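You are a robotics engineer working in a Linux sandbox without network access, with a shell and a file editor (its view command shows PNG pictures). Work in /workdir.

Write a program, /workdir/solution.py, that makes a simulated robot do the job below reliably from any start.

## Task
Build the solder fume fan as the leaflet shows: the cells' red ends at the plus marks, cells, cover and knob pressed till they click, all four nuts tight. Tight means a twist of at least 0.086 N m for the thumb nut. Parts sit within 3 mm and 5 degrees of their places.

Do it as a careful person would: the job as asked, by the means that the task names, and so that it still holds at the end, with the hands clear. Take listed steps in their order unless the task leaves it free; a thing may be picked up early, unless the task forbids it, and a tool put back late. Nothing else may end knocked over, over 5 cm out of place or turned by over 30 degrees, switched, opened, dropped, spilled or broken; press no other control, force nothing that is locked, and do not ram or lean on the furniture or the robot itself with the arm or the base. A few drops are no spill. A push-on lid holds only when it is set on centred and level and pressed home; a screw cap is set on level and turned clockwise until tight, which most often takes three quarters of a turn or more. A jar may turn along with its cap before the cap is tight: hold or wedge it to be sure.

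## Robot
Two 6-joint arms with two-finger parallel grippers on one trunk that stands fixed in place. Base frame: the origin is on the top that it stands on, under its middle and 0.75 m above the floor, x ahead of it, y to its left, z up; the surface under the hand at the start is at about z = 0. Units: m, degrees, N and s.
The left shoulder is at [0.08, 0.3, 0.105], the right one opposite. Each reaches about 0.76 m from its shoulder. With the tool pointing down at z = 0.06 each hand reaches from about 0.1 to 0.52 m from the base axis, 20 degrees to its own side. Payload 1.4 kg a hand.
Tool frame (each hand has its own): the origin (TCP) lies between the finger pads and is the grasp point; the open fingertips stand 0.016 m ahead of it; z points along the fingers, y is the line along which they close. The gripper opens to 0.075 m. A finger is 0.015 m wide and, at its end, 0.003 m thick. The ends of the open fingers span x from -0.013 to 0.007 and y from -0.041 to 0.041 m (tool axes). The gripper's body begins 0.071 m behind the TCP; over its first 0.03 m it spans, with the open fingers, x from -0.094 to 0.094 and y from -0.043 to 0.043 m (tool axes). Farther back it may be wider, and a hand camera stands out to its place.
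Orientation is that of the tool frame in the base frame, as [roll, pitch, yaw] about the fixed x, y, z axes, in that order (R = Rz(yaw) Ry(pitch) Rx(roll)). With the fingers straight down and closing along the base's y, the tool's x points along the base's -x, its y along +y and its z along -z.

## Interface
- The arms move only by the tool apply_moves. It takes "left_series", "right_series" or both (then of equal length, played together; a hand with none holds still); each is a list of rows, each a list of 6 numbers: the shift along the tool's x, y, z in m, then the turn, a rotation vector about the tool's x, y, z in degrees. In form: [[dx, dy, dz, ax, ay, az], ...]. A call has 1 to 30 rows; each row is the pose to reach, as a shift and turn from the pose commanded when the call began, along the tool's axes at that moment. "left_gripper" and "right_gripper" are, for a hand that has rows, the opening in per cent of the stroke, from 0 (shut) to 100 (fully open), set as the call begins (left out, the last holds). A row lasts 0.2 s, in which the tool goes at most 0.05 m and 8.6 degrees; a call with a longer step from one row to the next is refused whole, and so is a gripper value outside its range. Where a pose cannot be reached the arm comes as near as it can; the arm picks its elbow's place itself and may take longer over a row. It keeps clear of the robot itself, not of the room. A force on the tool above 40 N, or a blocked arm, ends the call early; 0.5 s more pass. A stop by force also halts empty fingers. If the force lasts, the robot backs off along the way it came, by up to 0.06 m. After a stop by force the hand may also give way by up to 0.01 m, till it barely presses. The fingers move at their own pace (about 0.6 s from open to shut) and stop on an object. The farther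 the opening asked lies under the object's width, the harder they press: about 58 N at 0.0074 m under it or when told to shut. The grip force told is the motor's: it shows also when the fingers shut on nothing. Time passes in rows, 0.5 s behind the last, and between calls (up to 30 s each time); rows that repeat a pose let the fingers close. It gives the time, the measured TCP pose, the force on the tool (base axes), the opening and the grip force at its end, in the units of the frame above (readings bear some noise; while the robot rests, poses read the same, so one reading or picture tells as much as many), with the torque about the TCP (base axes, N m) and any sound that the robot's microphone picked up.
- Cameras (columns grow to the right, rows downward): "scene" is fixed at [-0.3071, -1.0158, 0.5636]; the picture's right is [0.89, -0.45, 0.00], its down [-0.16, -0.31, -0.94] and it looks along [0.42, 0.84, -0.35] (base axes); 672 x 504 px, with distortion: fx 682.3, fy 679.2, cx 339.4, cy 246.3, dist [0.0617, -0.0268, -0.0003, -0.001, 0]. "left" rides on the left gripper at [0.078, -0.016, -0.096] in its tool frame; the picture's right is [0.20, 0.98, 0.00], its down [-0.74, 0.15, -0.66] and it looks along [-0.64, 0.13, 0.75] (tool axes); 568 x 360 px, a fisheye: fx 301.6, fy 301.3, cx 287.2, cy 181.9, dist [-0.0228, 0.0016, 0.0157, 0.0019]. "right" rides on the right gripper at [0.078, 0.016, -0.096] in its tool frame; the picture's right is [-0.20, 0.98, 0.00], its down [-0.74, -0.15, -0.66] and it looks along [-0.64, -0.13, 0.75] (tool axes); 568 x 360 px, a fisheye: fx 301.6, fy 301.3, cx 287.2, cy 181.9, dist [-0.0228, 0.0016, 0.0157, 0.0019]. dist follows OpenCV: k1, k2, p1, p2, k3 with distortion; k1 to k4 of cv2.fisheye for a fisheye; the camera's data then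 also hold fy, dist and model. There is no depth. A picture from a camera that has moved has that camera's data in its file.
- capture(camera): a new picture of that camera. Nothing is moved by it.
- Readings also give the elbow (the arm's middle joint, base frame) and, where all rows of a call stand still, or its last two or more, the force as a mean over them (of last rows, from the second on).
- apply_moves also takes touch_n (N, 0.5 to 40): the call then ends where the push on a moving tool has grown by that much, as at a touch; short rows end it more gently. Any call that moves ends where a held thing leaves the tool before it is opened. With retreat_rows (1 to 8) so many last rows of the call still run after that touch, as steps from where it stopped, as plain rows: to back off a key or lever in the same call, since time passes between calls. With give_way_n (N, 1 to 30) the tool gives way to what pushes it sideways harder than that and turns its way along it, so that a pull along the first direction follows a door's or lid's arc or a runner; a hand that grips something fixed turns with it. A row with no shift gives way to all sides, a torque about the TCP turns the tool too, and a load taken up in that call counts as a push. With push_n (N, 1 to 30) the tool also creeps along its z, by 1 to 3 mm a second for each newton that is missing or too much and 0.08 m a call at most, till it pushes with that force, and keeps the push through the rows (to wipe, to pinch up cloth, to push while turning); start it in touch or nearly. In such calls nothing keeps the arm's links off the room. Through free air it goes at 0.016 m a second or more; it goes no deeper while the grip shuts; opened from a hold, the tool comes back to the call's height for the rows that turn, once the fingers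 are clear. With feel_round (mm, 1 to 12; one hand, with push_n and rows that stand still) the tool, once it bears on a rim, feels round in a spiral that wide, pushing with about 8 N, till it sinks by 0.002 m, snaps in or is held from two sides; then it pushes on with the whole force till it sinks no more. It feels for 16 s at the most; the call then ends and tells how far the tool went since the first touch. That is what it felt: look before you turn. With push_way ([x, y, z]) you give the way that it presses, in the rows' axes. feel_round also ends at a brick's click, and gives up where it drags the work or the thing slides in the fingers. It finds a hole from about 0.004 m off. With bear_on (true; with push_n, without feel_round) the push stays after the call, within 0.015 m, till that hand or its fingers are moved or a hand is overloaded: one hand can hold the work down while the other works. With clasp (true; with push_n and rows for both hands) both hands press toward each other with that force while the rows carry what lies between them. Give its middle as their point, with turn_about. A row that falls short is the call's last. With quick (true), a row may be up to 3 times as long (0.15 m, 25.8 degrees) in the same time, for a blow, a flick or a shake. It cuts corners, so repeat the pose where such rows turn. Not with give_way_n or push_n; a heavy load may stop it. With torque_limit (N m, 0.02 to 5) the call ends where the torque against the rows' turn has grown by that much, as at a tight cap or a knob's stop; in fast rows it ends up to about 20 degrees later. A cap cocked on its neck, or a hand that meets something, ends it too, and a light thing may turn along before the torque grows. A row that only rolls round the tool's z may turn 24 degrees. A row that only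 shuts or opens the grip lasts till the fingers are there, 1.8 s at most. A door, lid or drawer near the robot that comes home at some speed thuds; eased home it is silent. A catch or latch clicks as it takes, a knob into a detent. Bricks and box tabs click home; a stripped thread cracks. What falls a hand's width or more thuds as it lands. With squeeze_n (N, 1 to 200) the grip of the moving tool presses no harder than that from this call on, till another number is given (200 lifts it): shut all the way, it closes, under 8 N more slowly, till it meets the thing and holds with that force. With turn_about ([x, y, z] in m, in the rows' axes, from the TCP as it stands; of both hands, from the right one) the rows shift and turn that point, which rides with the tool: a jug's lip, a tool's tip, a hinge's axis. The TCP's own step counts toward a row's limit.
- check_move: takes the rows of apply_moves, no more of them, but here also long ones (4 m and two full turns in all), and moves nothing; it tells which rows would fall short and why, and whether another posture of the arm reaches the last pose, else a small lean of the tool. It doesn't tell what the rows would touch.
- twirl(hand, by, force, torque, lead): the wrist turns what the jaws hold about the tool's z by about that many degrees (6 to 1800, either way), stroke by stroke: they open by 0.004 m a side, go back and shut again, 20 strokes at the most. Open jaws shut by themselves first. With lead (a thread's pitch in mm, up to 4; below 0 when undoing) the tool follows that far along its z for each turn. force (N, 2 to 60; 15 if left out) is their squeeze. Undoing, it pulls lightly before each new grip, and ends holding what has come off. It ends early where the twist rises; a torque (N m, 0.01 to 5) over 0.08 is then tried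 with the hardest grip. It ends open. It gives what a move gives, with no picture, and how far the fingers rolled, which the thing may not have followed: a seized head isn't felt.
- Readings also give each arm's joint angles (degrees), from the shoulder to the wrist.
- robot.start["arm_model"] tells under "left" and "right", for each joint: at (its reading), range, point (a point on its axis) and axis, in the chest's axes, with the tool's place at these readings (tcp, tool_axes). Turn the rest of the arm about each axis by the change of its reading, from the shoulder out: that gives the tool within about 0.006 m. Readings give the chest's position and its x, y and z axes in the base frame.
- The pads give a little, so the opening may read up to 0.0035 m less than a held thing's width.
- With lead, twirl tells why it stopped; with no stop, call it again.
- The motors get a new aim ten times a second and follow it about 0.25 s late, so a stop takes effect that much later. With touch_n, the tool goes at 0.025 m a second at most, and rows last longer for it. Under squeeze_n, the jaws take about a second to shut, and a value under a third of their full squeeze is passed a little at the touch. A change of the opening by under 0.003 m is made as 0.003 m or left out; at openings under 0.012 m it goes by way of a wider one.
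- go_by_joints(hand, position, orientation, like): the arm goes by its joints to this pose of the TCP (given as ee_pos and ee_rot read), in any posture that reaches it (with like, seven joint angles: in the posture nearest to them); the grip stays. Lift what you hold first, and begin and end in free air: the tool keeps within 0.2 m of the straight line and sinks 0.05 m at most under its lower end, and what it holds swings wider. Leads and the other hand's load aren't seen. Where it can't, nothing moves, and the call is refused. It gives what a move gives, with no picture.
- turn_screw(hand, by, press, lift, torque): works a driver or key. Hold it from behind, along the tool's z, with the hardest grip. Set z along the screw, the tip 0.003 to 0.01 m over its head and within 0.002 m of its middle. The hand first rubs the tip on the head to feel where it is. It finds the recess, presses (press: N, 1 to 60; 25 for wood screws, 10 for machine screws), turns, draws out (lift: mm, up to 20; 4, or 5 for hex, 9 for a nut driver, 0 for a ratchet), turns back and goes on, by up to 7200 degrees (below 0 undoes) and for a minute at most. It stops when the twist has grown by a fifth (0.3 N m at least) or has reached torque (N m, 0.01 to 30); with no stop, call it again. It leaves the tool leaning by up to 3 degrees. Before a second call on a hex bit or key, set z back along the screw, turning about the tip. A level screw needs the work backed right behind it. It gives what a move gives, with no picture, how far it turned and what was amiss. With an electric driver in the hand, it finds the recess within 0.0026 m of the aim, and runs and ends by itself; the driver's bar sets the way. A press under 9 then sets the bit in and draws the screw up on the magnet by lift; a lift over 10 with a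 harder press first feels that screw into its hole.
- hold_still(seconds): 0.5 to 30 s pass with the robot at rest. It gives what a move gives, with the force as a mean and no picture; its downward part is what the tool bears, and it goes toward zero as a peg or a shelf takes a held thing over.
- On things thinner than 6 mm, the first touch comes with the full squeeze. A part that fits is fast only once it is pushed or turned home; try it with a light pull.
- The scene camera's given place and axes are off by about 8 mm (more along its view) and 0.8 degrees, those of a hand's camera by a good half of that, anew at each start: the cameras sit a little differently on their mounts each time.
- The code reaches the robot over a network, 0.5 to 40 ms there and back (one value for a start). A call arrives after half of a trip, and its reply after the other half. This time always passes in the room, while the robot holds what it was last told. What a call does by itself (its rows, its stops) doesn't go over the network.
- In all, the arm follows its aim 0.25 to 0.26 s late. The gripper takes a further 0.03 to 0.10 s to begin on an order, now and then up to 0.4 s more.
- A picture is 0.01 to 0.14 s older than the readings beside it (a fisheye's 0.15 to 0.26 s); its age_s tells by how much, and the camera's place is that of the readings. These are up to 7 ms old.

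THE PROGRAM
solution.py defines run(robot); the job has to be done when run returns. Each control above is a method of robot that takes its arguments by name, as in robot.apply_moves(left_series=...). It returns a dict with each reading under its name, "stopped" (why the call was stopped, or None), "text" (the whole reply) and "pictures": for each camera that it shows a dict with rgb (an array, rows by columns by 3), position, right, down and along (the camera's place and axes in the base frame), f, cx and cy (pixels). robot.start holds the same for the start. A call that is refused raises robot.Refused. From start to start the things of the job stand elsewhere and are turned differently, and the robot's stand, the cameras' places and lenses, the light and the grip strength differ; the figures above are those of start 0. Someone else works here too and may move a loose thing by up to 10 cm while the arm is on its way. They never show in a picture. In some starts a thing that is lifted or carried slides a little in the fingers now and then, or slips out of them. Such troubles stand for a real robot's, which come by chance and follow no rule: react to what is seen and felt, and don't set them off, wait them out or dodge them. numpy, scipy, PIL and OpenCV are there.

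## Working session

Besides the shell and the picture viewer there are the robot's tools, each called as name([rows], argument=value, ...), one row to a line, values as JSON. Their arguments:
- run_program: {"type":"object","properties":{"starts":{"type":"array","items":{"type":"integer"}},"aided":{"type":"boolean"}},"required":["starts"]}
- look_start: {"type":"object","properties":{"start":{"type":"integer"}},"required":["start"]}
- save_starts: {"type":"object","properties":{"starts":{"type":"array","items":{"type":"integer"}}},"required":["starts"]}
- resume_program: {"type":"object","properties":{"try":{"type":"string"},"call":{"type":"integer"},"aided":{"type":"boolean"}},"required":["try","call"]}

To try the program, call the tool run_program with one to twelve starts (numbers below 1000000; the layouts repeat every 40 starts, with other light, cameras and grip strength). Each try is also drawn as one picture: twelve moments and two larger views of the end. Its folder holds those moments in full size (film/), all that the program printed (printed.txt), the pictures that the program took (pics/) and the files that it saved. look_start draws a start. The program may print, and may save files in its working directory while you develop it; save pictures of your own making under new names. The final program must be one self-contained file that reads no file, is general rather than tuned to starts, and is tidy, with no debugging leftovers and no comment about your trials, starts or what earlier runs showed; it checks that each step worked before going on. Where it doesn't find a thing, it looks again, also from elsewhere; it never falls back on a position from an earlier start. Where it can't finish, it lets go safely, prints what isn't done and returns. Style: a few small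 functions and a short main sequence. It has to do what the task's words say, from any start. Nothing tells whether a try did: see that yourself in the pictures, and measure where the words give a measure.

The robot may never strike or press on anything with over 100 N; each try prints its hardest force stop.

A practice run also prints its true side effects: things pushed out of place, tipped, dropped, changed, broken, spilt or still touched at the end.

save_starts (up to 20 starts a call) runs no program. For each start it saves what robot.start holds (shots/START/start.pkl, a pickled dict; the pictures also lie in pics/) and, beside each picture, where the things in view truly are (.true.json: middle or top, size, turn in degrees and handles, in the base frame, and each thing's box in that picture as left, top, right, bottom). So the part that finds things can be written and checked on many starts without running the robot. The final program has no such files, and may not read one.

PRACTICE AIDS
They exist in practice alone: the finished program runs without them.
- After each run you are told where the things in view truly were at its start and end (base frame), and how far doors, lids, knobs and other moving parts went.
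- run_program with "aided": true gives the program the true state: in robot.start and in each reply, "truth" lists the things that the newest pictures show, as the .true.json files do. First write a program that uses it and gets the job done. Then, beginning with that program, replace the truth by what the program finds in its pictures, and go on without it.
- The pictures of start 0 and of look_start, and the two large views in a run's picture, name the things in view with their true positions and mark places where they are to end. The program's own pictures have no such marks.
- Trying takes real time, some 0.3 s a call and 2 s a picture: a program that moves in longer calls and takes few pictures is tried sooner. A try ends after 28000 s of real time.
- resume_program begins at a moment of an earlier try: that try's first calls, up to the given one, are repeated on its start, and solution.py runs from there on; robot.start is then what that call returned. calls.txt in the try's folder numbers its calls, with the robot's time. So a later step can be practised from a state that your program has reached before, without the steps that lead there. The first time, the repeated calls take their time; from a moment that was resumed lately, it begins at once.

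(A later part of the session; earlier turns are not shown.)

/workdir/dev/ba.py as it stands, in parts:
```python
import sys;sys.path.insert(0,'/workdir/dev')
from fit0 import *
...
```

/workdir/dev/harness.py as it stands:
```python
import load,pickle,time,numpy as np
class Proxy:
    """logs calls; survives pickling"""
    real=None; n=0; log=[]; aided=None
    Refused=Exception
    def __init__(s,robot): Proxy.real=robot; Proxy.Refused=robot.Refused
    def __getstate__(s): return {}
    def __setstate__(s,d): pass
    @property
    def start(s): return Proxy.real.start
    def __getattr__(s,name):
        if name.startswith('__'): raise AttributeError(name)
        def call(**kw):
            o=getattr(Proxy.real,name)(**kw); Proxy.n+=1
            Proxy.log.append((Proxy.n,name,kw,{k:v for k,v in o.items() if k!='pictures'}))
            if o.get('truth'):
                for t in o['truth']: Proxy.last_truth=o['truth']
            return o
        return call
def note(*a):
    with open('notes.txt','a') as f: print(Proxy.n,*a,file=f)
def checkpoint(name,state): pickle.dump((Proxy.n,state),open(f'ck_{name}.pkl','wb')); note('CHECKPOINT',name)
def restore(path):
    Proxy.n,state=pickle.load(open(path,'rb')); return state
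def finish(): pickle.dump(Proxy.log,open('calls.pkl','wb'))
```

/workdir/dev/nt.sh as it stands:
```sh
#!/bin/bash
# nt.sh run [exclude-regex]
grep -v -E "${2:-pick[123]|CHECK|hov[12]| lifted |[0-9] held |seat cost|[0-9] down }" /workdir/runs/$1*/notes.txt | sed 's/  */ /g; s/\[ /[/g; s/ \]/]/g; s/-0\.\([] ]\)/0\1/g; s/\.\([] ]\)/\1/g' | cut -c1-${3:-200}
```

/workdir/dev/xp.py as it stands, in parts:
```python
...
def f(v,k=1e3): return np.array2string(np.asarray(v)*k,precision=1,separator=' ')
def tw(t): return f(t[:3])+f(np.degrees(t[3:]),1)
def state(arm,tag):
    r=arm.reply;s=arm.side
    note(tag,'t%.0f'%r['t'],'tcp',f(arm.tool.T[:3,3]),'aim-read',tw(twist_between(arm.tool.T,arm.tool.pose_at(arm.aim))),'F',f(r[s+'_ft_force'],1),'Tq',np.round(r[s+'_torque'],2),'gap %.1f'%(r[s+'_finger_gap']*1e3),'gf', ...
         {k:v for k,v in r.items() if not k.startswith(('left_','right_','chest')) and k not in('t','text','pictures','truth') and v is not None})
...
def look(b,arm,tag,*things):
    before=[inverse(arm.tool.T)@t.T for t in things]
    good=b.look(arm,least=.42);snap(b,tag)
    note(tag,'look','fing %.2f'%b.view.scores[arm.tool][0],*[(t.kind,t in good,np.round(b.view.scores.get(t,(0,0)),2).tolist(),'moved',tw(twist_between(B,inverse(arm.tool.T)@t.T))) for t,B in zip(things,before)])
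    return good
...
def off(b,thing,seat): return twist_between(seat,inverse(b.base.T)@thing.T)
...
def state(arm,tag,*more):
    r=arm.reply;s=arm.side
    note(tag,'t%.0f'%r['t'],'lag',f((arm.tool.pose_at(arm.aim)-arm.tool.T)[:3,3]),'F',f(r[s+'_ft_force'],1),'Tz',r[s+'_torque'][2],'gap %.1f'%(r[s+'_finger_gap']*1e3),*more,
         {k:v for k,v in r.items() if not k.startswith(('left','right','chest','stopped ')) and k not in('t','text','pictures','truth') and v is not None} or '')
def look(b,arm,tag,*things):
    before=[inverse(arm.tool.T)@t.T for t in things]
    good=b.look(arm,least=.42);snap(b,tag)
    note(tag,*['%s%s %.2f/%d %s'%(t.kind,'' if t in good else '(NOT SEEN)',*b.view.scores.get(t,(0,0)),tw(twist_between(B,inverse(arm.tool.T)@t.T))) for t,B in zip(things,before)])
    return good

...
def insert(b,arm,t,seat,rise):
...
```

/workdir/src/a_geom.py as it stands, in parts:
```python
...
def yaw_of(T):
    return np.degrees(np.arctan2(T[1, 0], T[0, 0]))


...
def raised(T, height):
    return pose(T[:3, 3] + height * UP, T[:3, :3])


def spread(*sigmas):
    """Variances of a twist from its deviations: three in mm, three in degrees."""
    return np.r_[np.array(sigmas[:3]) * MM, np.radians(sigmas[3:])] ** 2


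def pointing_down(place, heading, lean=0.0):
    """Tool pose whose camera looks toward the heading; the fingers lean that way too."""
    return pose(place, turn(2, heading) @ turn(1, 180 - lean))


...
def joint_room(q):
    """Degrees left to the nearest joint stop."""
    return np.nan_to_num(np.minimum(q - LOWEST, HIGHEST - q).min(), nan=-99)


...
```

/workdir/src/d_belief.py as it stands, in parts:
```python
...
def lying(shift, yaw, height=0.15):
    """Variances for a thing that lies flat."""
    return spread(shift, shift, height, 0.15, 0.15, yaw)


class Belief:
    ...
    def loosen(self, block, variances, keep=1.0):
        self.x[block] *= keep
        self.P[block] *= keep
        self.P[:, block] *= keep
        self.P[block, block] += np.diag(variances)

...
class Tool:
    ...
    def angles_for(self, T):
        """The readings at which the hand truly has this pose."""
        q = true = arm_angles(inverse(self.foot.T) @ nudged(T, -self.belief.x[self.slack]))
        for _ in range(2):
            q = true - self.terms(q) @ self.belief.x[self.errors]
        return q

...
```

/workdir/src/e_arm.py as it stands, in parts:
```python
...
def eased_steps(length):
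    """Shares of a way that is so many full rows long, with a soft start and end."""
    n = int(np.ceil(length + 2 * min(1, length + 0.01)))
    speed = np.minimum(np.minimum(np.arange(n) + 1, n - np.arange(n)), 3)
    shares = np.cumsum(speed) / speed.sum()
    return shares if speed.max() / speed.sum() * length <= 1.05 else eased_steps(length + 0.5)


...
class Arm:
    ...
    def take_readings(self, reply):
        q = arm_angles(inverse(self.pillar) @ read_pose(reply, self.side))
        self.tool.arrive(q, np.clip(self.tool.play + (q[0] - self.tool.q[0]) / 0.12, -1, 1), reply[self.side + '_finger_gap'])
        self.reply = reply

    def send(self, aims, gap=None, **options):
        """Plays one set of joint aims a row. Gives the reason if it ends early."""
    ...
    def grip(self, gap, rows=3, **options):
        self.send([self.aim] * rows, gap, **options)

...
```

```bash
cd /workdir; dev/nt.sh 019 "CHECK| lifted |seat cost|[0-9] down | open | eased" 150
```

```text
325 ===== 11 guard
325 plan guard 2.7712818413141767 left lean 10.000000000000028
329 pick1 guard 0.87/342 [-0.6 0.6 0.1][0 0.1 0]
331 pick2 guard 0.76/350 [0.5 -0.3 0.3][0 0 0]
334 pick3 guard 0.80/352 [0.1 -0.1 0][0 0 0]
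334 miss [0.2 -0.1 0.9][-0.3 0.1 0]
335 shut t490 lag [-0.9 0.6 -1.6] F [0.1 0.4 -0.1] Tz 0.01 gap 58.7 57.6 
337 held guard 0.80/358 [0.1 0 -0.3][-0.2 0.1 0.2]
337 in hand [0.9 0 -0.1][-0.2 0.2 0.2]
340 hov1 guard 0.79/366 [0.3 0 -0.3][-0.1 0.3 0] base 0.81/123 [0.2 -0.6 -0.1][0.2 0.1 -0.2]
342 hov2 guard 0.85/372 [0 0 0][0 0 0] base 0.76/117 [0 0 -0.1][0 0 0]
342 hover [-1.1 -0.3 12.7][-0.1 0.3 0.1]
344 hov2 guard 0.84/370 [0 0 0][0 0 0] base 0.73/116 [0.2 0.2 0.1][0 0 0]
344 hover [-0.6 0.8 14.2][0.1 0.2 0]
346 hov2 guard 0.85/371 [0 0 0][0 0 0] base 0.72/118 [0 0.2 0][0 0 0]
346 hover [-0.1 0.5 12.1][0 0.2 0]
347 peck t508 lag [-0.8 -0.1 1.4] F [1.2 -2.4 0.7] Tz -0.01 gap 58.7 [0.1 -0.6 2.6][-0.1 0.2 0] 
348 slide t510 lag [-1 -0.3 -4.4] F [0.2 -2.5 3.6] Tz 0.01 gap 58.7 [-0.1 -0.7 0.4][0 0.3 0.1] 
350 in guard 0.81/361 [0 0 0][0 0 0] base 0.67/155 [0.1 0 0.1][0 0 0]
350 [0.4 -0.7 0.6][0 0.3 0.1]
353 placed guard 0.82/359 [0.4 -0.3 0.1][-0.3 0.4 -0.3] base 0.74/143 [-0.2 0 0][0 0 0]
353 placed off [0.3 -0.6 -0.3][-0.4 0.3 0.3]
353 ===== 12 nut
353 plan nut 1.2804688646204847 right lean 0.0
357 pick1 nut 0.68/46 [0 0.5 0.2][-0.1 -0.1 0.2]
359 pick2 nut 0.69/48 [-0.2 0.3 0][0 0 -0.7]
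363 pick3 nut 0.55/49 [0 0.2 0.1][0 0 0.1]
363 miss [0.9 0.2 0.6][0.2 -0.1 0]
364 shut t539 lag [-1.6 -0.2 -3] F [0.8 0 0.4] Tz -0.01 gap 15.5 58.1 
366 held nut 0.61/33 [0 -0.1 0.2][0 -0.1 0]
366 in hand [0.3 -0.1 0.6][0 0 0.1]
369 hov1 nut 0.62/32 [-0.1 -0.1 0][0 -0.3 0] base 0.65/203 [-0.1 -0.6 -0.1][0 -0.1 -0.1]
371 hov2 nut 0.65/32 [0 0 0][0 -0.2 0] base 0.66/195 [0.1 0 0.1][0 0 0]
371 hover [-0.5 -0.7 9.1][-0.5 0.2 -0.2]
372 peck t551 lag [-0.2 -0.8 -5.5] F [-0.2 1.5 4.1] Tz 0.01 gap 15.5 [-0.6 -0.8 3.6][-0.5 0.2 -0.3] 
373 peck nut 0.57/32 [0 0 0][0 -0.1 0] base 0.67/192 [-0.3 -0.3 -0.1][0 0 0]
373 [-0.3 -0.7 3.6][-0.6 0.1 -0.3]
```

```bash
cd /workdir; grep CHECK runs/019*/notes.txt | tr '\n' ' '; cat > solution.py <<'EOF'
import sys; sys.path.insert(0,'/workdir/dev')
from xp import *
def run(robot):
    r=Proxy(robot);b,arm,t,seat=restore('/workdir/runs/019_start0/ck_p12.pkl')
    try:
        t.put(b.base,raised(seat,.0036),spread(.3,.3,1,.3,.3,1))
        for k in range(4):
            arm.take_readings(r.twirl(hand=arm.side,by=720,force=15,torque=0.12,lead=0.7));arm.aim=arm.tool.q
            state(arm,'twirl',f(arm.tool.T[:3,3]-t.T[:3,3]),arm.tool.q)
            b.belief.loosen(t.block,spread(0,0,1.5,0,0,0));b.belief.loosen(b.base.block,lying(2,2));look(b,arm,'tw',t,b.base);note(tw(off(b,t,seat)),f(b.base.T[:3,3]),yaw_of(b.base.T))
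    finally: finish()
EOF
```

```text
337 CHECKPOINT h11 353 CHECKPOINT d11 366 CHECKPOINT h12 371 CHECKPOINT n12 373 CHECKPOINT p12 
```

resume_program(try="019_start0", call=373)

```text
start 0: the program ran to its end; ended at 649 s after 8 calls; force stops 0; side effects: none; picture: runs/020_start0/film.png
truly, at the start (base frame, m): fume fan base middle [0.19, -0.067, 0.037], turned -170.0 degrees; rubber spacer middle [0.224, 0.082, 0.005], turned 175.0 degrees; rubber spacer middle [0.174, 0.088, 0.005], turned 149.0 degrees; rubber spacer middle [0.181, 0.051, 0.005], turned 111.0 degrees; rubber spacer middle [0.32, -0.083, 0.005], turned 92.0 degrees; square fan middle [0.465, 0.112, 0.013], turned -55.0 degrees; filter frame middle [0.471, -0.158, 0.006], turned -156.0 degrees; carbon filter middle [0.042, -0.099, 0.005], turned -76.0 degrees; fan guard middle [0.368, 0.022, 0.016], turned -92.0 degrees; round cell middle [0.352, 0.121, 0.014], turned -92.0 degrees; round cell middle [0.39, 0.12, 0.014], turned 88.0 degrees; thumb nut middle [0.135, 0.119, 0.006], turned 124.0 degrees; thumb nut middle [0.123, 0.021, 0.006], turned -149.0 degrees; thumb nut middle [0.195, 0.136, 0.006], turned -33.0 degrees; thumb nut middle [0.273, 0.154, 0.006], turned 137.0 degrees; cell cover middle [0.34, -0.17, 0.012], turned -139.0 degrees
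truly, at the end (base frame, m): fume fan base middle [0.19, -0.068, 0.037], turned -170.0 degrees; rubber spacer middle [0.121, -0.063, 0.021], turned 164.0 degrees; rubber spacer middle [0.17, -0.054, 0.021], turned 40.0 degrees; square fan middle [0.15, -0.083, 0.038], turned -80.0 degrees; filter frame middle [0.15, -0.083, 0.056], turned -80.0 degrees; carbon filter middle [0.15, -0.083, 0.057], turned -80.0 degrees; fan guard middle [0.149, -0.083, 0.065], turned -170.0 degrees; thumb nut middle [0.13, -0.112, 0.077], turned 39.0 degrees; thumb nut middle [0.123, 0.021, 0.006], turned -149.0 degrees; thumb nut middle [0.195, 0.136, 0.006], turned -33.0 degrees; thumb nut middle [0.273, 0.154, 0.006], turned 137.0 degrees; cell cover middle [0.23, -0.069, 0.028], turned -170.0 degrees; speed knob middle [0.18, -0.035, 0.026], turned 69.0 degrees; arcade stick case middle [0.277, 0.365, 0.042], turned -90.0 degrees; yellow arcade button middle [0.409, 0.361, 0.016], turned 95.0 degrees; green arcade button middle [0.409, 0.419, 0.016], turned 21.0 degrees
```

```bash
cd /workdir; dev/nt.sh 020 "CHECK" 700
```

```text
374 twirl t640 lag [0 0 0] F [0.2 0.3 -0.2] Tz 0.02 gap 0.0 [-1.6 -2.1 31.6] [55.37 -20.72 126.79 76.44 1.98 -113.8] {'stopped': 'the grip shut on nothing', 'fingers rolled': 110.0, 'strokes': 3}
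375 tw nut 0.70/40 [1 -0.8 -0.3][0.2 -0.1 -0.1] base 0.81/65 [0.9 -1.1 -0.2][0.2 -0.1 -0.1]
375 [0 -0.1 3.4][0 0 0] [192.1 -71.3 0.4] -169.73626204953896
376 twirl t643 lag [0 0 0] F [1 1 0.9] Tz 0.04 gap 0.0 [-0.5 -2.6 31.4] [55.37 -20.72 126.79 76.44 1.98 -113.8] {'stopped': 'the jaws are shut, and hold nothing', 'fingers rolled': 0.0, 'strokes': 0}
377 tw nut 0.72/40 [0.1 0 -0.2][0.1 0 0] base 0.80/65 [0 0 0][0 0 0]
377 [0 -0.2 3.5][0.1 0 0] [192.1 -71.4 0.5] -169.75186291137223
378 twirl t646 lag [0 0 0] F [0.7 -0.3 0.1] Tz 0.06 gap 0.0 [-0.5 -2.7 31.2] [55.37 -20.72 126.79 76.44 1.98 -113.8] {'stopped': 'the jaws are shut, and hold nothing', 'fingers rolled': 0.0, 'strokes': 0}
379 tw nut 0.72/40 [0 0 -0.1][0 0 0] base 0.78/65 [0 0 0][0 0 0]
379 [0 -0.2 3.6][0.1 0 0] [192.1 -71.4 0.5] -169.74649115567266
380 twirl t649 lag [0 0 0] F [0.4 -1.2 -0.4] Tz 0.01 gap 0.0 [-0.5 -2.7 31] [55.37 -20.72 126.79 76.44 1.98 -113.8] {'stopped': 'the jaws are shut, and hold nothing', 'fingers rolled': 0.0, 'strokes': 0}
381 tw nut 0.67/40 [0 0 0][0 0 0] base 0.79/65 [0 0 0][0 0 0]
381 [0.1 -0.2 3.5][0.1 0 0] [192.1 -71.4 0.5] -169.76463836788304
```

```bash
cd /workdir; cat >> dev/xp.py <<'EOF'
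def over_nut(b,t,seat,heading,dz=0):
    c=(b.base.T@seat)[:3,3];return pointing_down((c[0],c[1],t.T[2,3]+(16+4.5)*MM+dz),heading)
def heading_of(T): return yaw_of(T)+180
def sweep(b,arm,t,seat):
    c=(b.base.T@seat)[:3,3];out=np.degrees(np.arctan2(*(c-arm.pillar[:3,3])[1::-1]))
    ok=[h for h in out+np.arange(-130,131,5) if joint_room(arm.tool.angles_for(over_nut(b,t,seat,h)))>3]
    return max(ok),min(ok)
def arc(b,arm,t,seat,h0,h1,dz,step=7.5,rest=2,**kw):
    path=[arm.tool.angles_for(over_nut(b,t,seat,h0+(h1-h0)*s,dz)) for s in eased_steps(abs(h1-h0)/step)]
    return arm.send(path+path[-1:]*rest,**kw)
EOF
cat > solution.py <<'EOF'
import sys; sys.path.insert(0,'/workdir/dev')
from xp import *
def run(robot):
    r=Proxy(robot);b,arm,t,seat=restore('/workdir/runs/019_start0/ck_p12.pkl')
    try:
        t.put(b.base,raised(seat,.0036),spread(.3,.3,1,.3,.3,1));hi,lo=sweep(b,arm,t,seat);h=(heading_of(arm.tool.T)-lo+20)%360+lo-20;note(hi,lo,h)
        for k in range(12):
            e=arc(b,arm,t,seat,h,lo,-.003,rest=3,torque_limit=0.15);h=(heading_of(arm.tool.T)-lo+20)%360+lo-20
            state(arm,'turned','h %.0f'%h,f(arm.tool.T[:3,3]-t.T[:3,3]),arm.reply['right_grasp_force'])
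            if e: b.view=None;checkpoint('tight',(b,arm,t,seat,h));break
            arm.send([arm.tool.angles_for(over_nut(b,t,seat,h))]*2,gap=.026)
            arc(b,arm,t,seat,h,hi,0);h=hi
            b.belief.loosen(t.block,spread(0,0,.7,0,0,0));b.belief.loosen(b.base.block,lying(1,1));b.look(arm,least=.4);note(tw(off(b,t,seat)),f(b.base.T[:3,3]),'%.1f'%yaw_of(b.base.T),f(arm.tool.T[:3,3]-t.T[:3,3]))
            b.view=None;checkpoint(f'k{k}',(b,arm,t,seat,h))
            arm.grip(.0138,rows=3)
    finally: finish()
EOF
```

```text
(no output)
```

resume_program(try="019_start0", call=373)

```text
start 0: the program ran to its end; ended at 818 s after 83 calls; force stops 0; side effects: ff nut0 is still touched; picture: runs/021_start0/film.png
truly, at the start (base frame, m): fume fan base middle [0.19, -0.067, 0.037], turned -170.0 degrees; rubber spacer middle [0.224, 0.082, 0.005], turned 175.0 degrees; rubber spacer middle [0.174, 0.088, 0.005], turned 149.0 degrees; rubber spacer middle [0.181, 0.051, 0.005], turned 111.0 degrees; rubber spacer middle [0.32, -0.083, 0.005], turned 92.0 degrees; square fan middle [0.465, 0.112, 0.013], turned -55.0 degrees; filter frame middle [0.471, -0.158, 0.006], turned -156.0 degrees; carbon filter middle [0.042, -0.099, 0.005], turned -76.0 degrees; fan guard middle [0.368, 0.022, 0.016], turned -92.0 degrees; round cell middle [0.352, 0.121, 0.014], turned -92.0 degrees; round cell middle [0.39, 0.12, 0.014], turned 88.0 degrees; thumb nut middle [0.135, 0.119, 0.006], turned 124.0 degrees; thumb nut middle [0.123, 0.021, 0.006], turned -149.0 degrees; thumb nut middle [0.195, 0.136, 0.006], turned -33.0 degrees; thumb nut middle [0.273, 0.154, 0.006], turned 137.0 degrees; cell cover middle [0.34, -0.17, 0.012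], turned -139.0 degrees
truly, at the end (base frame, m): fume fan base middle [0.188, -0.066, 0.037], turned -171.0 degrees; rubber spacer middle [0.176, -0.101, 0.021], turned -149.0 degrees; rubber spacer middle [0.119, -0.059, 0.021], turned 163.0 degrees; rubber spacer middle [0.168, -0.052, 0.021], turned 38.0 degrees; square fan middle [0.148, -0.08, 0.038], turned -82.0 degrees; filter frame middle [0.148, -0.08, 0.056], turned -81.0 degrees; carbon filter middle [0.147, -0.08, 0.057], turned -82.0 degrees; fan guard middle [0.147, -0.08, 0.064], turned -171.0 degrees; thumb nut middle [0.126, -0.109, 0.073], turned 118.0 degrees; thumb nut middle [0.123, 0.021, 0.006], turned -149.0 degrees; thumb nut middle [0.195, 0.136, 0.006], turned -33.0 degrees; thumb nut middle [0.273, 0.154, 0.006], turned 137.0 degrees; cell cover middle [0.228, -0.068, 0.028], turned -171.0 degrees; speed knob middle [0.179, -0.033, 0.026], turned 67.0 degrees; arcade stick case middle [0.277, 0.365, 0.042], turned -90.0 degrees; yellow arcade button middle [0.409, 0.361, 0.016], turned 95.0 degrees
```

```bash
cd /workdir; dev/nt.sh 021 "XXX" 300
```

```text
373 188.27426923948383 -61.725730760516186 69.98963086549894
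374 turned t558 lag [0.4 0.1 -2.2] F [1.3 0.1 2.8] Tz 0.04 gap 15.5 h -62 [-0.3 0.1 19.8] 58.1 
378 [0 0 3.9][0 0 0.1] [193.6 -71.6 0.4] -169.9 [-0.5 0.6 20.1]
378 CHECKPOINT k0
381 turned t579 lag [0.5 -0.2 -1.1] F [1 0 2] Tz 0.06 gap 16.2 h -62 [-0.2 0.1 18.7] 14.7 
385 [-0.1 0.1 3.6][0 0 0] [193.7 -71.4 0.5] -169.9 [-0.2 1.8 20.9]
385 CHECKPOINT k1
388 turned t601 lag [1.2 -0.7 -1.6] F [2.2 -0.8 1.4] Tz 0.03 gap 16.2 h -62 [-0.7 0.5 19.2] 15.7 
392 [-0.1 0.1 3.1][0 0 0] [193.6 -71.3 0.6] -169.9 [-0.5 1.9 21]
392 CHECKPOINT k2
395 turned t622 lag [1.1 -0.4 -2.1] F [0.3 -0.9 1.7] Tz 0.01 gap 16.2 h -62 [-0.4 0.3 19.6] 16.4 
399 [-0.1 0.1 2.7][0 0 -0.1] [193.5 -71.3 0.6] -170.1 [-0.6 1.9 20.8]
399 CHECKPOINT k3
402 turned t644 lag [0.8 -0.4 -1.4] F [0.5 -1.1 2.3] Tz 0.03 gap 16.2 h -61 [-0.5 0.6 18.9] 15.4 
406 [-0.1 0.2 2.3][0 -0.1 -0.1] [193.2 -71.2 0.6] -170.4 [-0.8 1.7 20.4]
406 CHECKPOINT k4
409 turned t666 lag [0.9 -0.2 -1.4] F [2 -0.4 2] Tz 0.11 gap 16.2 h -61 [-0.7 0.2 18.7] 15.8 
413 [-0.1 0.2 1.7][0 -0.1 -0.1] [193 -71 0.6] -170.4 [-0.9 2.2 21.1]
413 CHECKPOINT k5
416 turned t688 lag [0.8 -0.6 -1.8] F [0.9 -0.6 1.7] Tz 0.03 gap 16.2 h -61 [-0.4 0.7 19.2] 15.9 
420 [-0.2 0.2 1.2][0 -0.1 -0.2] [193 -70.8 0.6] -170.6 [-0.5 1.6 21.2]
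420 CHECKPOINT k6
423 turned t711 lag [1.7 -0.7 -1.9] F [1.7 -0.4 1.1] Tz 0.13 gap 16.2 h -61 [-1.3 0.7 19.3] 16.1 
427 [-0.2 0.3 0.9][0 -0.1 -0.2] [192.7 -70.8 0.6] -170.7 [-0.4 2.2 21.4]
427 CHECKPOINT k7
430 turned t732 lag [1.2 -1 -2] F [1.8 0.8 2.1] Tz 0.14 gap 16.2 h -61 [-1.2 1.2 19.4] 15.6 
434 [-0.2 0.3 0.5][-0.1 -0.1 -0.2] [192.4 -70.4 0.6] -170.9 [-0.4 0.7 21]
434 CHECKPOINT k8
437 turned t758 lag [0.9 -0.3 -0.1] F [0.4 -0.3 1.2] Tz 0.1 gap 16.2 h -61 [-0.4 0.4 17.3] 16.9 
441 [-0.2 0.3 0.5][-0.1 -0.1 -0.2] [192.2 -70.2 0.5] -171.1 [0.2 1.3 19.8]
441 CHECKPOINT k9
444 turned t782 lag [0.4 0.3 0.7] F [0.1 0.2 1.8] Tz 0.13 gap 16.2 h -61 [-0.3 -0.2 16.6] 16.6 
448 [-0.2 0.3 0.5][-0.1 -0.1 -0.3] [192.1 -70.1 0.5] -171.1 [-0.4 1 20.1]
448 CHECKPOINT k10
451 turned t806 lag [0.6 0.2 0.7] F [0.7 0.9 2.1] Tz 0.1 gap 16.2 h -61 [-0.6 0.2 16.7] 17.0 
455 [-0.3 0.3 0.5][-0.1 -0.1 -0.3] [191.9 -70 0.4] -171.1 [-0.6 1.6 19.8]
455 CHECKPOINT k11
```

```bash
cd /workdir && ls -la . src dev && wc -l src/* dev/*.py && cat solution.py
```

```text
.:
total 40
drwxr-xr-x  9 agent agent 4096 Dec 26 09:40 .
drwxr-xr-x 22 root  root  4096 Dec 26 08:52 ..
drwxr-xr-x  3 agent agent 4096 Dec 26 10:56 dev
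drwxr-xr-x  2 agent agent 4096 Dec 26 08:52 pics
drwxr-xr-x 30 agent agent 4096 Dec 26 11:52 runs
drwxr-xr-x 42 agent agent 4096 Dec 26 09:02 shots
-rw-r--r--  1 agent agent 1084 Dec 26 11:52 solution.py
drwxr-xr-x  2 agent agent 4096 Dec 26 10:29 src
drwxr-xr-x  3 agent agent 4096 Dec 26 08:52 start0
drwxr-xr-x  2 agent agent 4096 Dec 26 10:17 tmp

dev:
total 128
drwxr-xr-x 3 agent agent 4096 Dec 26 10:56 .
drwxr-xr-x 9 agent agent 4096 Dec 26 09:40 ..
drwxr-xr-x 2 agent agent 4096 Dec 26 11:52 __pycache__
-rw-r--r-- 1 agent agent 1530 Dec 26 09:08 arm0.py
-rw-r--r-- 1 agent agent 3534 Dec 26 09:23 ba.py
-rw-r--r-- 1 agent agent 3242 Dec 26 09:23 ba2.py
-rw-r--r-- 1 agent agent 1119 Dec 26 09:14 cam0.py
-rw-r--r-- 1 agent agent 1590 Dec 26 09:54 cover.py
-rw-r--r-- 1 agent agent 4134 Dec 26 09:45 fing.py
-rw-r--r-- 1 agent agent 6106 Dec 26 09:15 fit0.py
-rw-r--r-- 1 agent agent 1072 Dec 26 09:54 harness.py
-rw-r--r-- 1 agent agent 1879 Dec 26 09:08 kin.py
-rw-r--r-- 1 agent agent 4227 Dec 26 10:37 load.py
-rw-r--r-- 1 agent agent  647 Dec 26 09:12 mont.py
-rwxr-xr-x 1 agent agent  255 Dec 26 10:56 nt.sh
-rw-r--r-- 1 agent agent 2757 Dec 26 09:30 reg.py
-rw-r--r-- 1 agent agent  660 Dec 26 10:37 sn.py
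-rw-r--r-- 1 agent agent  477 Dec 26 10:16 t.py
-rw-r--r-- 1 agent agent  831 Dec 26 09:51 t_band.py
-rw-r--r-- 1 agent agent 2164 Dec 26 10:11 t_col.py
-rw-r--r-- 1 agent agent  489 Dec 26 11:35 t_dbg.py
-rw-r--r-- 1 agent agent 1734 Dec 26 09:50 t_est.py
-rw-r--r-- 1 agent agent  852 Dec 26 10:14 t_find.py
-rw-r--r-- 1 agent agent 1217 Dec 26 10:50 t_k.py
-rw-r--r-- 1 agent agent 1311 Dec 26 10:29 t_plan.py
-rw-r--r-- 1 agent agent 1645 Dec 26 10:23 t_stock.py
-rw-r--r-- 1 agent agent 8072 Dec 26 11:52 xp.py
-rw-r--r-- 1 agent agent 1158 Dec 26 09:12 zoom.py

src:
total 76
drwxr-xr-x 2 agent agent 4096 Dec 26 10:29 .
drwxr-xr-x 9 agent agent 4096 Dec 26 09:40 ..
-rw-r--r-- 1 agent agent 4853 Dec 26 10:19 a_geom.py
-rw-r--r-- 1 agent agent 7366 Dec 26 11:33 b_shapes.py
-rw-r--r-- 1 agent agent 7384 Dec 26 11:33 c_view.py
-rw-r--r-- 1 agent agent 8474 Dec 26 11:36 d_belief.py
-rw-r--r-- 1 agent agent 5600 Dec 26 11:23 e_arm.py
-rw-r--r-- 1 agent agent 4672 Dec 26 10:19 f_find.py
-rw-r--r-- 1 agent agent 6059 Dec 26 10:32 g_bench.py
-rw-r--r-- 1 agent agent 4414 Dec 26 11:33 h_plan.py
   140 src/a_geom.py
   134 src/b_shapes.py
   130 src/c_view.py
   197 src/d_belief.py
   115 src/e_arm.py
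    86 src/f_find.py
   118 src/g_bench.py
    83 src/h_plan.py
    28 dev/arm0.py
    58 dev/ba.py
    54 dev/ba2.py
    21 dev/cam0.py
    25 dev/cover.py
    63 dev/fing.py
   110 dev/fit0.py
    25 dev/harness.py
    42 dev/kin.py
    68 dev/load.py
    12 dev/mont.py
    49 dev/reg.py
    10 dev/sn.py
     9 dev/t.py
    15 dev/t_band.py
    32 dev/t_col.py
     7 dev/t_dbg.py
    25 dev/t_est.py
    12 dev/t_find.py
    20 dev/t_k.py
    21 dev/t_plan.py
    22 dev/t_stock.py
   127 dev/xp.py
    17 dev/zoom.py
  1875 total
import sys; sys.path.insert(0,'/workdir/dev')
from xp import *
def run(robot):
    r=Proxy(robot);b,arm,t,seat=restore('/workdir/runs/019_start0/ck_p12.pkl')
    try:
        t.put(b.base,raised(seat,.0036),spread(.3,.3,1,.3,.3,1));hi,lo=sweep(b,arm,t,seat);h=(heading_of(arm.tool.T)-lo+20)%360+lo-20;note(hi,lo,h)
        for k in range(12):
            e=arc(b,arm,t,seat,h,lo,-.003,rest=3,torque_limit=0.15);h=(heading_of(arm.tool.T)-lo+20)%360+lo-20
            state(arm,'turned','h %.0f'%h,f(arm.tool.T[:3,3]-t.T[:3,3]),arm.reply['right_grasp_force'])
            if e: b.view=None;checkpoint('tight',(b,arm,t,seat,h));break
            arm.send([arm.tool.angles_for(over_nut(b,t,seat,h))]*2,gap=.026)
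            arc(b,arm,t,seat,h,hi,0);h=hi
            b.belief.loosen(t.block,spread(0,0,.7,0,0,0));b.belief.loosen(b.base.block,lying(1,1));b.look(arm,least=.4);note(tw(off(b,t,seat)),f(b.base.T[:3,3]),'%.1f'%yaw_of(b.base.T),f(arm.tool.T[:3,3]-t.T[:3,3]))
            b.view=None;checkpoint(f'k{k}',(b,arm,t,seat,h))
            arm.grip(.0138,rows=3)
    finally: finish()
```

```bash
cd /workdir && cat src/a_geom.py src/b_shapes.py
```

```text
"""Builds the solder fume fan with two soft arms and their hand cameras.

The readings of the arms are degrees off, so each picture is matched with shape
models of the fingers and the parts. One Kalman filter keeps the errors of both
arms and the places of all parts, and every move is made in true coordinates.
Lengths are in metres and angles in degrees; the shape models are in millimetres.
"""
import copy
import functools
import itertools

import cv2
import numpy as np
from scipy.linalg import block_diag
from scipy.spatial import ConvexHull
from scipy.spatial.transform import Rotation

MM = 1e-3
UP = np.array([0.0, 0.0, 1.0])


class Setback(Exception):
    """A step did not work; it may be tried again."""


# ---------------------------------------------------------------- poses

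def turn(axis, degrees):
    """Rotation about the x, y or z axis (0, 1, 2)."""
    c, s = np.cos(np.radians(degrees)), np.sin(np.radians(degrees))
    i, j = (axis + 1) % 3, (axis + 2) % 3
    R = np.eye(3)
    R[i, i], R[i, j], R[j, i], R[j, j] = c, -s, s, c
    return R


def pose(place=(0, 0, 0), R=np.eye(3)):
    T = np.eye(4)
    T[:3, :3], T[:3, 3] = R, place
    return T


def flat_pose(place, yaw=0.0):
    return pose(place, turn(2, yaw))


def yaw_of(T):
    return np.degrees(np.arctan2(T[1, 0], T[0, 0]))


def tilt_of(T):
    return np.degrees(np.arccos(np.clip(T[2, 2], -1, 1)))


def inverse(T):
    return pose(-T[:3, 3] @ T[:3, :3], T[:3, :3].T)


def act(T, points):
    return points @ T[:3, :3].T + T[:3, 3]


def nudged(T, twist):
    """T shifted by twist[:3] and turned about its own origin by twist[3:] (radians)."""
    return pose(T[:3, 3] + twist[:3], cv2.Rodrigues(np.array(twist[3:], float))[0] @ T[:3, :3])


def twist_between(A, B):
    """The twist that nudges A to B."""
    return np.r_[B[:3, 3] - A[:3, 3], Rotation.from_matrix(B[:3, :3] @ A[:3, :3].T).as_rotvec()]


def raised(T, height):
    return pose(T[:3, 3] + height * UP, T[:3, :3])


def spread(*sigmas):
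    """Variances of a twist from its deviations: three in mm, three in degrees."""
    return np.r_[np.array(sigmas[:3]) * MM, np.radians(sigmas[3:])] ** 2


def pointing_down(place, heading, lean=0.0):
    """Tool pose whose camera looks toward the heading; the fingers lean that way too."""
    return pose(place, turn(2, heading) @ turn(1, 180 - lean))


# ---------------------------------------------------------------- arm geometry
# Both arms use the same six angles here: pan, shoulder, elbow, wrist, side tilt, roll.

LOWEST = np.array([-140, -88, 2, -88, -88, -118.0])
HIGHEST = np.array([140, 118, 175, 88, 88, 118.0])
UPPER_ARM, FOREARM, WRIST = 0.264, np.array([0.245, 0, 0.06]), 0.074
WRIST_TO_TCP = np.array([0.044, 0, 0.1663])
FLIP = np.diag([-1.0, 1.0, -1.0])


def arm_chain(q):
    """Places and axes of the joints, and the tool pose, from the top of the arm's pillar."""
    R = turn(2, q[0])
    places, axes = [np.zeros(3), R[:, 0] * 0.02], [UP, R[:, 1]]
    for angle, link in ((q[1], UPPER_ARM * UP), (q[2] - 90, FOREARM), (q[3] - 90, -WRIST * UP)):
        R = R @ turn(1, angle)
        places.append(places[-1] + R @ link)
        axes.append(R[:, 1])
    axes[-1] = R[:, 0]
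    R = R @ turn(0, q[4]) @ turn(2, q[5]) @ FLIP
    return np.array(places + places[-1:]), np.array(axes + [-R[:, 2]]), pose(places[-1] + R @ WRIST_TO_TCP, R)


def arm_angles(T):
    """Joint angles for a tool pose, seen from the top of the pillar; nan if it is too far."""
    w = T[:3, 3] - T[:3, :3] @ WRIST_TO_TCP
    pan = np.degrees(np.arctan2(w[1], w[0]))
    M = turn(2, -pan) @ T[:3, :3]
    lean = np.arctan2(M[0, 2], -M[2, 2])
    r, h = np.hypot(w[0], w[1]) - 0.02 - WRIST * np.sin(lean), w[2] + WRIST * np.cos(lean)
    a, b, d = UPPER_ARM, np.linalg.norm(FOREARM), np.hypot(r, h)
    if not abs(a - b) < d < a + b:
        return np.full(6, np.nan)
    shoulder = np.degrees(np.arctan2(r, h) - np.arccos((a * a + d * d - b * b) / (2 * a * d)))
    elbow = 180 + np.degrees(np.arctan2(FOREARM[2], FOREARM[0]) - np.arccos((a * a + b * b - d * d) / (2 * a * b)))
    M = turn(1, np.degrees(lean)) @ M
    side = np.degrees(np.arcsin(np.clip(M[1, 2], -1, 1)))
    return np.array([pan, shoulder, elbow, 180 - np.degrees(lean) - shoulder - elbow, side,
                     yaw_of(turn(0, -side) @ M @ FLIP)])


def joint_room(q):
    """Degrees left to the nearest joint stop."""
    return np.nan_to_num(np.minimum(q - LOWEST, HIGHEST - q).min(), nan=-99)


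def gravity_torques(q):
    places, axes, tool = arm_chain(q)
    centres = np.r_[(places[1:4] + places[2:5]) / 2, [places[4], places[4] + 0.07 * tool[:3, 2]]]
    weights = 9.81 * np.array([1.2, 0.9, 0.45, 0.4, 0.7])
    levers = np.array([weights[j - 1:] @ (centres[j - 1:] - places[j]) for j in range(1, 5)])
    return levers[:, 0] * axes[1:5, 1] - levers[:, 1] * axes[1:5, 0]


# ---------------------------------------------------------------- shapes

COLOURS = {  # logarithms, against the table top: brightness, red over green, yellow over blue
    'table': (0, 0, 0), 'slab': (-.55, -.06, -.15), 'slot': (-1.1, -.03, -.1), 'steel': (-.55, 0, 0),
    'black': (-1.35, 0, 0), 'finger': (-1.5, 0, 0), 'white': (.17, 0, 0), 'hole': (-2, np.nan, np.nan),
    'red': (-.68, .85, .5), 'green': (-.55, -.62, .08), 'teal': (-.6, -.74, -.41), 'blue': (-.68, -.42, -.74),
    'orange': (-.48, .64, .92), 'pocket': (-1, .55, .7), 'brass': (-.45, .22, .85), 'glint': (.3, .02, .2),
    'yellow': (-.22, .19, 1.15)}
BOLD, PLAIN, FINE, VAGUE = 99, 5, 2, 0  # from how many mm away a piece's edges are sought


class Solid:
    """A convex piece of a model: its planes, and sample points along its edges."""

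    def __init__(self, corners, colour, reach=BOLD):
        corners = np.asarray(corners, float)
        hull = ConvexHull(corners)
        planes, face = np.unique(hull.equations.round(5) + 0.0, axis=0, return_inverse=True)
        self.colour, self.reach = colour, reach
        self.normals, self.offsets = planes[:, :3], -planes[:, 3] * MM
        self.centre = (corners.min(0) + corners.max(0)) / 2 * MM
        self.radius = np.linalg.norm(corners * MM - self.centre, axis=1).max()
        self.painted = np.ptp(corners, axis=0).min() < 0.5
        samples = []
        for i, k in itertools.product(range(len(hull.simplices)), range(3)):
            f, g = face[i], face[hull.neighbors[i, k]]
            a, b = corners[np.delete(hull.simplices[i], k)] * MM
            length = np.linalg.norm(b - a)
            if f < g and length > 0.3 * MM:
                n = int(np.ceil(length / (3 * MM)))
                samples += [[*(a + (b - a) * (u + 0.5) / n), *((b - a) / n), f, g] for u in range(n)]
        samples = np.array(samples)
        self.points, self.steps, self.faces = samples[:, :3], samples[:, 3:6], samples[:, 6:].astype(int)
        self.crease = (self.normals[self.faces].prod(1).sum(1) < 0.55) & (not self.painted)

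    def outline(self, eye):
        """Which samples lie on edges that show from there."""
        facing = (self.normals @ eye > self.offsets)[self.faces]
        return (facing[:, 0] != facing[:, 1]) | (facing.all(1) & self.crease)

    def hit(self, eye, rays):
        """Distance along each ray (inf for a miss) and the face that it meets."""
        slope = rays @ self.normals.T + 1e-12
        t = (self.offsets - self.normals @ eye) / slope
        entry = np.where(slope < 0, t, -1.0)
        near = entry.max(1)
        return np.where((near > 0) & (near <= np.where(slope > 0, t, 9).min(1)), near, np.inf), entry.argmax(1)

    def distance(self, points):
        return (points @ self.normals.T - self.offsets).max(1)


def block(width, depth, low, high, colour, at=(0, 0), corner=0.0, reach=BOLD):
    arc = np.radians(np.arange(0, 91, 22.5))
    ring = [(at[0] + sx * (width / 2 - corner + corner * np.cos(a)), at[1] + sy * (depth / 2 - corner + corner * np.sin(a)))
            for sx in (-1, 1) for sy in (-1, 1) for a in arc]
    return Solid([(*p, z) for p in set(ring) for z in (low, high)], colour, reach)


def lathe(profile, colour, at=(0, 0), lying=False, reach=BOLD):
    """A round piece from (diameter, height) pairs; a lying one has its axis along x."""
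    n = 24 if profile[0][0] > 5 else 12
    angles = np.arange(n) * 2 * np.pi / n
    scale = 0.5 * (1 + 3.3 / n ** 2)
    corners = np.array([(at[0] + d * scale * np.cos(a), at[1] + d * scale * np.sin(a), z) for d, z in profile for a in angles])
    return Solid(corners[:, [2, 0, 1]] if lying else corners, colour, reach)


def spot(diameter, height, colour, at=(0, 0), reach=FINE):
    return lathe([(diameter, height), (diameter, height + 0.02)], colour, at, reach=reach)


def patch(width, depth, height, colour, at=(0, 0), corner=0.0, reach=BOLD):
    return block(width, depth, height, height + 0.02, colour, at, corner, reach)


SLAB_TOP, FLOOR_TOP, ROD_TOP, SHAFT_TOP = 16.0, 18.0, 73.0, 27.6
STACK, HOLDER, SHAFT = np.array([42.0, 8.0]), np.array([-40.2, 8.0]), np.array([4.0, -34.0])
HOLES = np.array([(25, 25), (-25, 25), (-25, -25), (25, -25)], float)
BAYS = np.array([(0, 15.2), (0, -15.2)])


def base_solids():
    solids = [block(162, 92, 0, SLAB_TOP - 0.3, 'slab', corner=7),
              block(70.7, 53, SLAB_TOP, FLOOR_TOP, 'black', HOLDER, reach=VAGUE),
              lathe([(9.6, SLAB_TOP), (9.6, 18)], 'steel', SHAFT, reach=VAGUE),
              lathe([(5, 18), (5, SHAFT_TOP)], 'steel', SHAFT, reach=VAGUE)]
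    solids += [patch(37.8, 3, SLAB_TOP, 'slot', STACK + (0, 6 * k), 1.4, FINE) for k in range(-3, 4)]
    solids += [lathe([(3.6, SLAB_TOP), (3.6, ROD_TOP - 1.2), (2, ROD_TOP)], 'steel', STACK + h) for h in HOLES]
    solids += [block(1.2, 53, FLOOR_TOP, 31.4, 'black', HOLDER + (x, 0)) for x in (-34.6, 34.6)]
    for bay in HOLDER + BAYS:
        solids += [patch(12.9, 12.9, FLOOR_TOP + 0.05, 'red', bay + (24.1, 0)),
                   patch(8, 3.7, FLOOR_TOP + 0.05, 'white', bay + (-24, 3.2))]
        solids += [block(7, 1.2, FLOOR_TOP, 29, 'black', bay + (x, y), reach=VAGUE) for x in (-23, 23) for y in (-10, 10)]
    return solids


def corner_holes(height):
    return [spot(4.2, height + 0.05, 'hole', h, PLAIN) for h in HOLES]


SOLIDS = {
    'base': base_solids(),
    'cell': [lathe([(18, -32.5), (18, 20.5)], 'green', lying=True), lathe([(18, 20.5), (18, 32.5)], 'red', lying=True)],
    'cover': [block(76, 58, 0, 24, 'teal', corner=3)],
    'knob': [lathe([(16.5, 0), (16.5, 15)], 'yellow')],
    'spacer': [lathe([(12.8, 0.4), (12.8, 8.6)], 'blue'), spot(4.2, 9, 'hole')],
    'fan': [block(60, 60, 0, 25, 'black', corner=3), spot(19.3, 25.05, 'white', reach=BOLD)] + corner_holes(25),
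    'frame': [block(60, 9.75, 0, 12, 'orange', (0, y), 3) for y in (-25.1, 25.1)] + corner_holes(12)
    + [block(9.75, 54, 0, 12, 'orange', (x, 0)) for x in (-25.1, 25.1)] + [block(41, 41, 0, 2, 'pocket', reach=VAGUE)],
    'filter': [block(39, 39, 0.4, 9, 'black', corner=1.5)],
    'guard': [block(60, 60, 0, 5, 'white', corner=3)] + corner_holes(5)
    + [spot(d, 5.05 + k * 0.03, ('slot', 'white')[k % 2]) for k, d in enumerate((45, 40.4, 35.6, 31, 26.2, 21.6, 16.8, 12.2))]
    + [patch(46, 2.4, 5.35, 'white', reach=VAGUE), patch(2.4, 46, 5.35, 'white', reach=VAGUE)],
    'nut': [lathe([(16.9, 3.2), (16.9, 11.6)], 'brass'), lathe([(12.5, 0), (12.5, 3.2)], 'brass', reach=VAGUE),
            spot(3.8, 12, 'hole')]}


FINGER_TIP = 16.0
FINGER_RINGS = [  # corners of a finger's cross sections, from its tip up
    [(6.5, -0.35, 14.7), (6.5, 2.9, 14.7), (-6, 0, 14.9), (-6, 3.2, 14.9)],
    [(6.4, 0.86, -9.8), (5.9, 7.42, -9.8), (-26.7, 0.45, -9.6), (-26.7, 6, -9.6)],
    [(6.3, 2.34, -39.7), (6.3, 19.23, -39.7), (-55.4, 2.87, -39.4), (-55.4, 16, -39.4)],
    [(8, 2.4, -51), (8, 26, -51), (-95, 3, -51), (-95, 26, -51)],
    [(8, 2.4, -72), (8, 28, -72), (-95, 3, -72), (-95, 28, -72)]]
FINGERS = {side: [Solid(np.array(FINGER_RINGS[k] + FINGER_RINGS[k + 1]) * (1, side, 1), 'finger', BOLD if k < 2 else VAGUE) for k in range(4)]
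           for side in (1, -1)}
PALM = block(102, 90, -110, -60, 'finger', (-43, 0), reach=VAGUE)


def hand_pieces(T, gap):
    return [(solid, T @ pose((0, side * gap / 2, 0))) for side in FINGERS for solid in FINGERS[side]] + [(PALM, T)]
```

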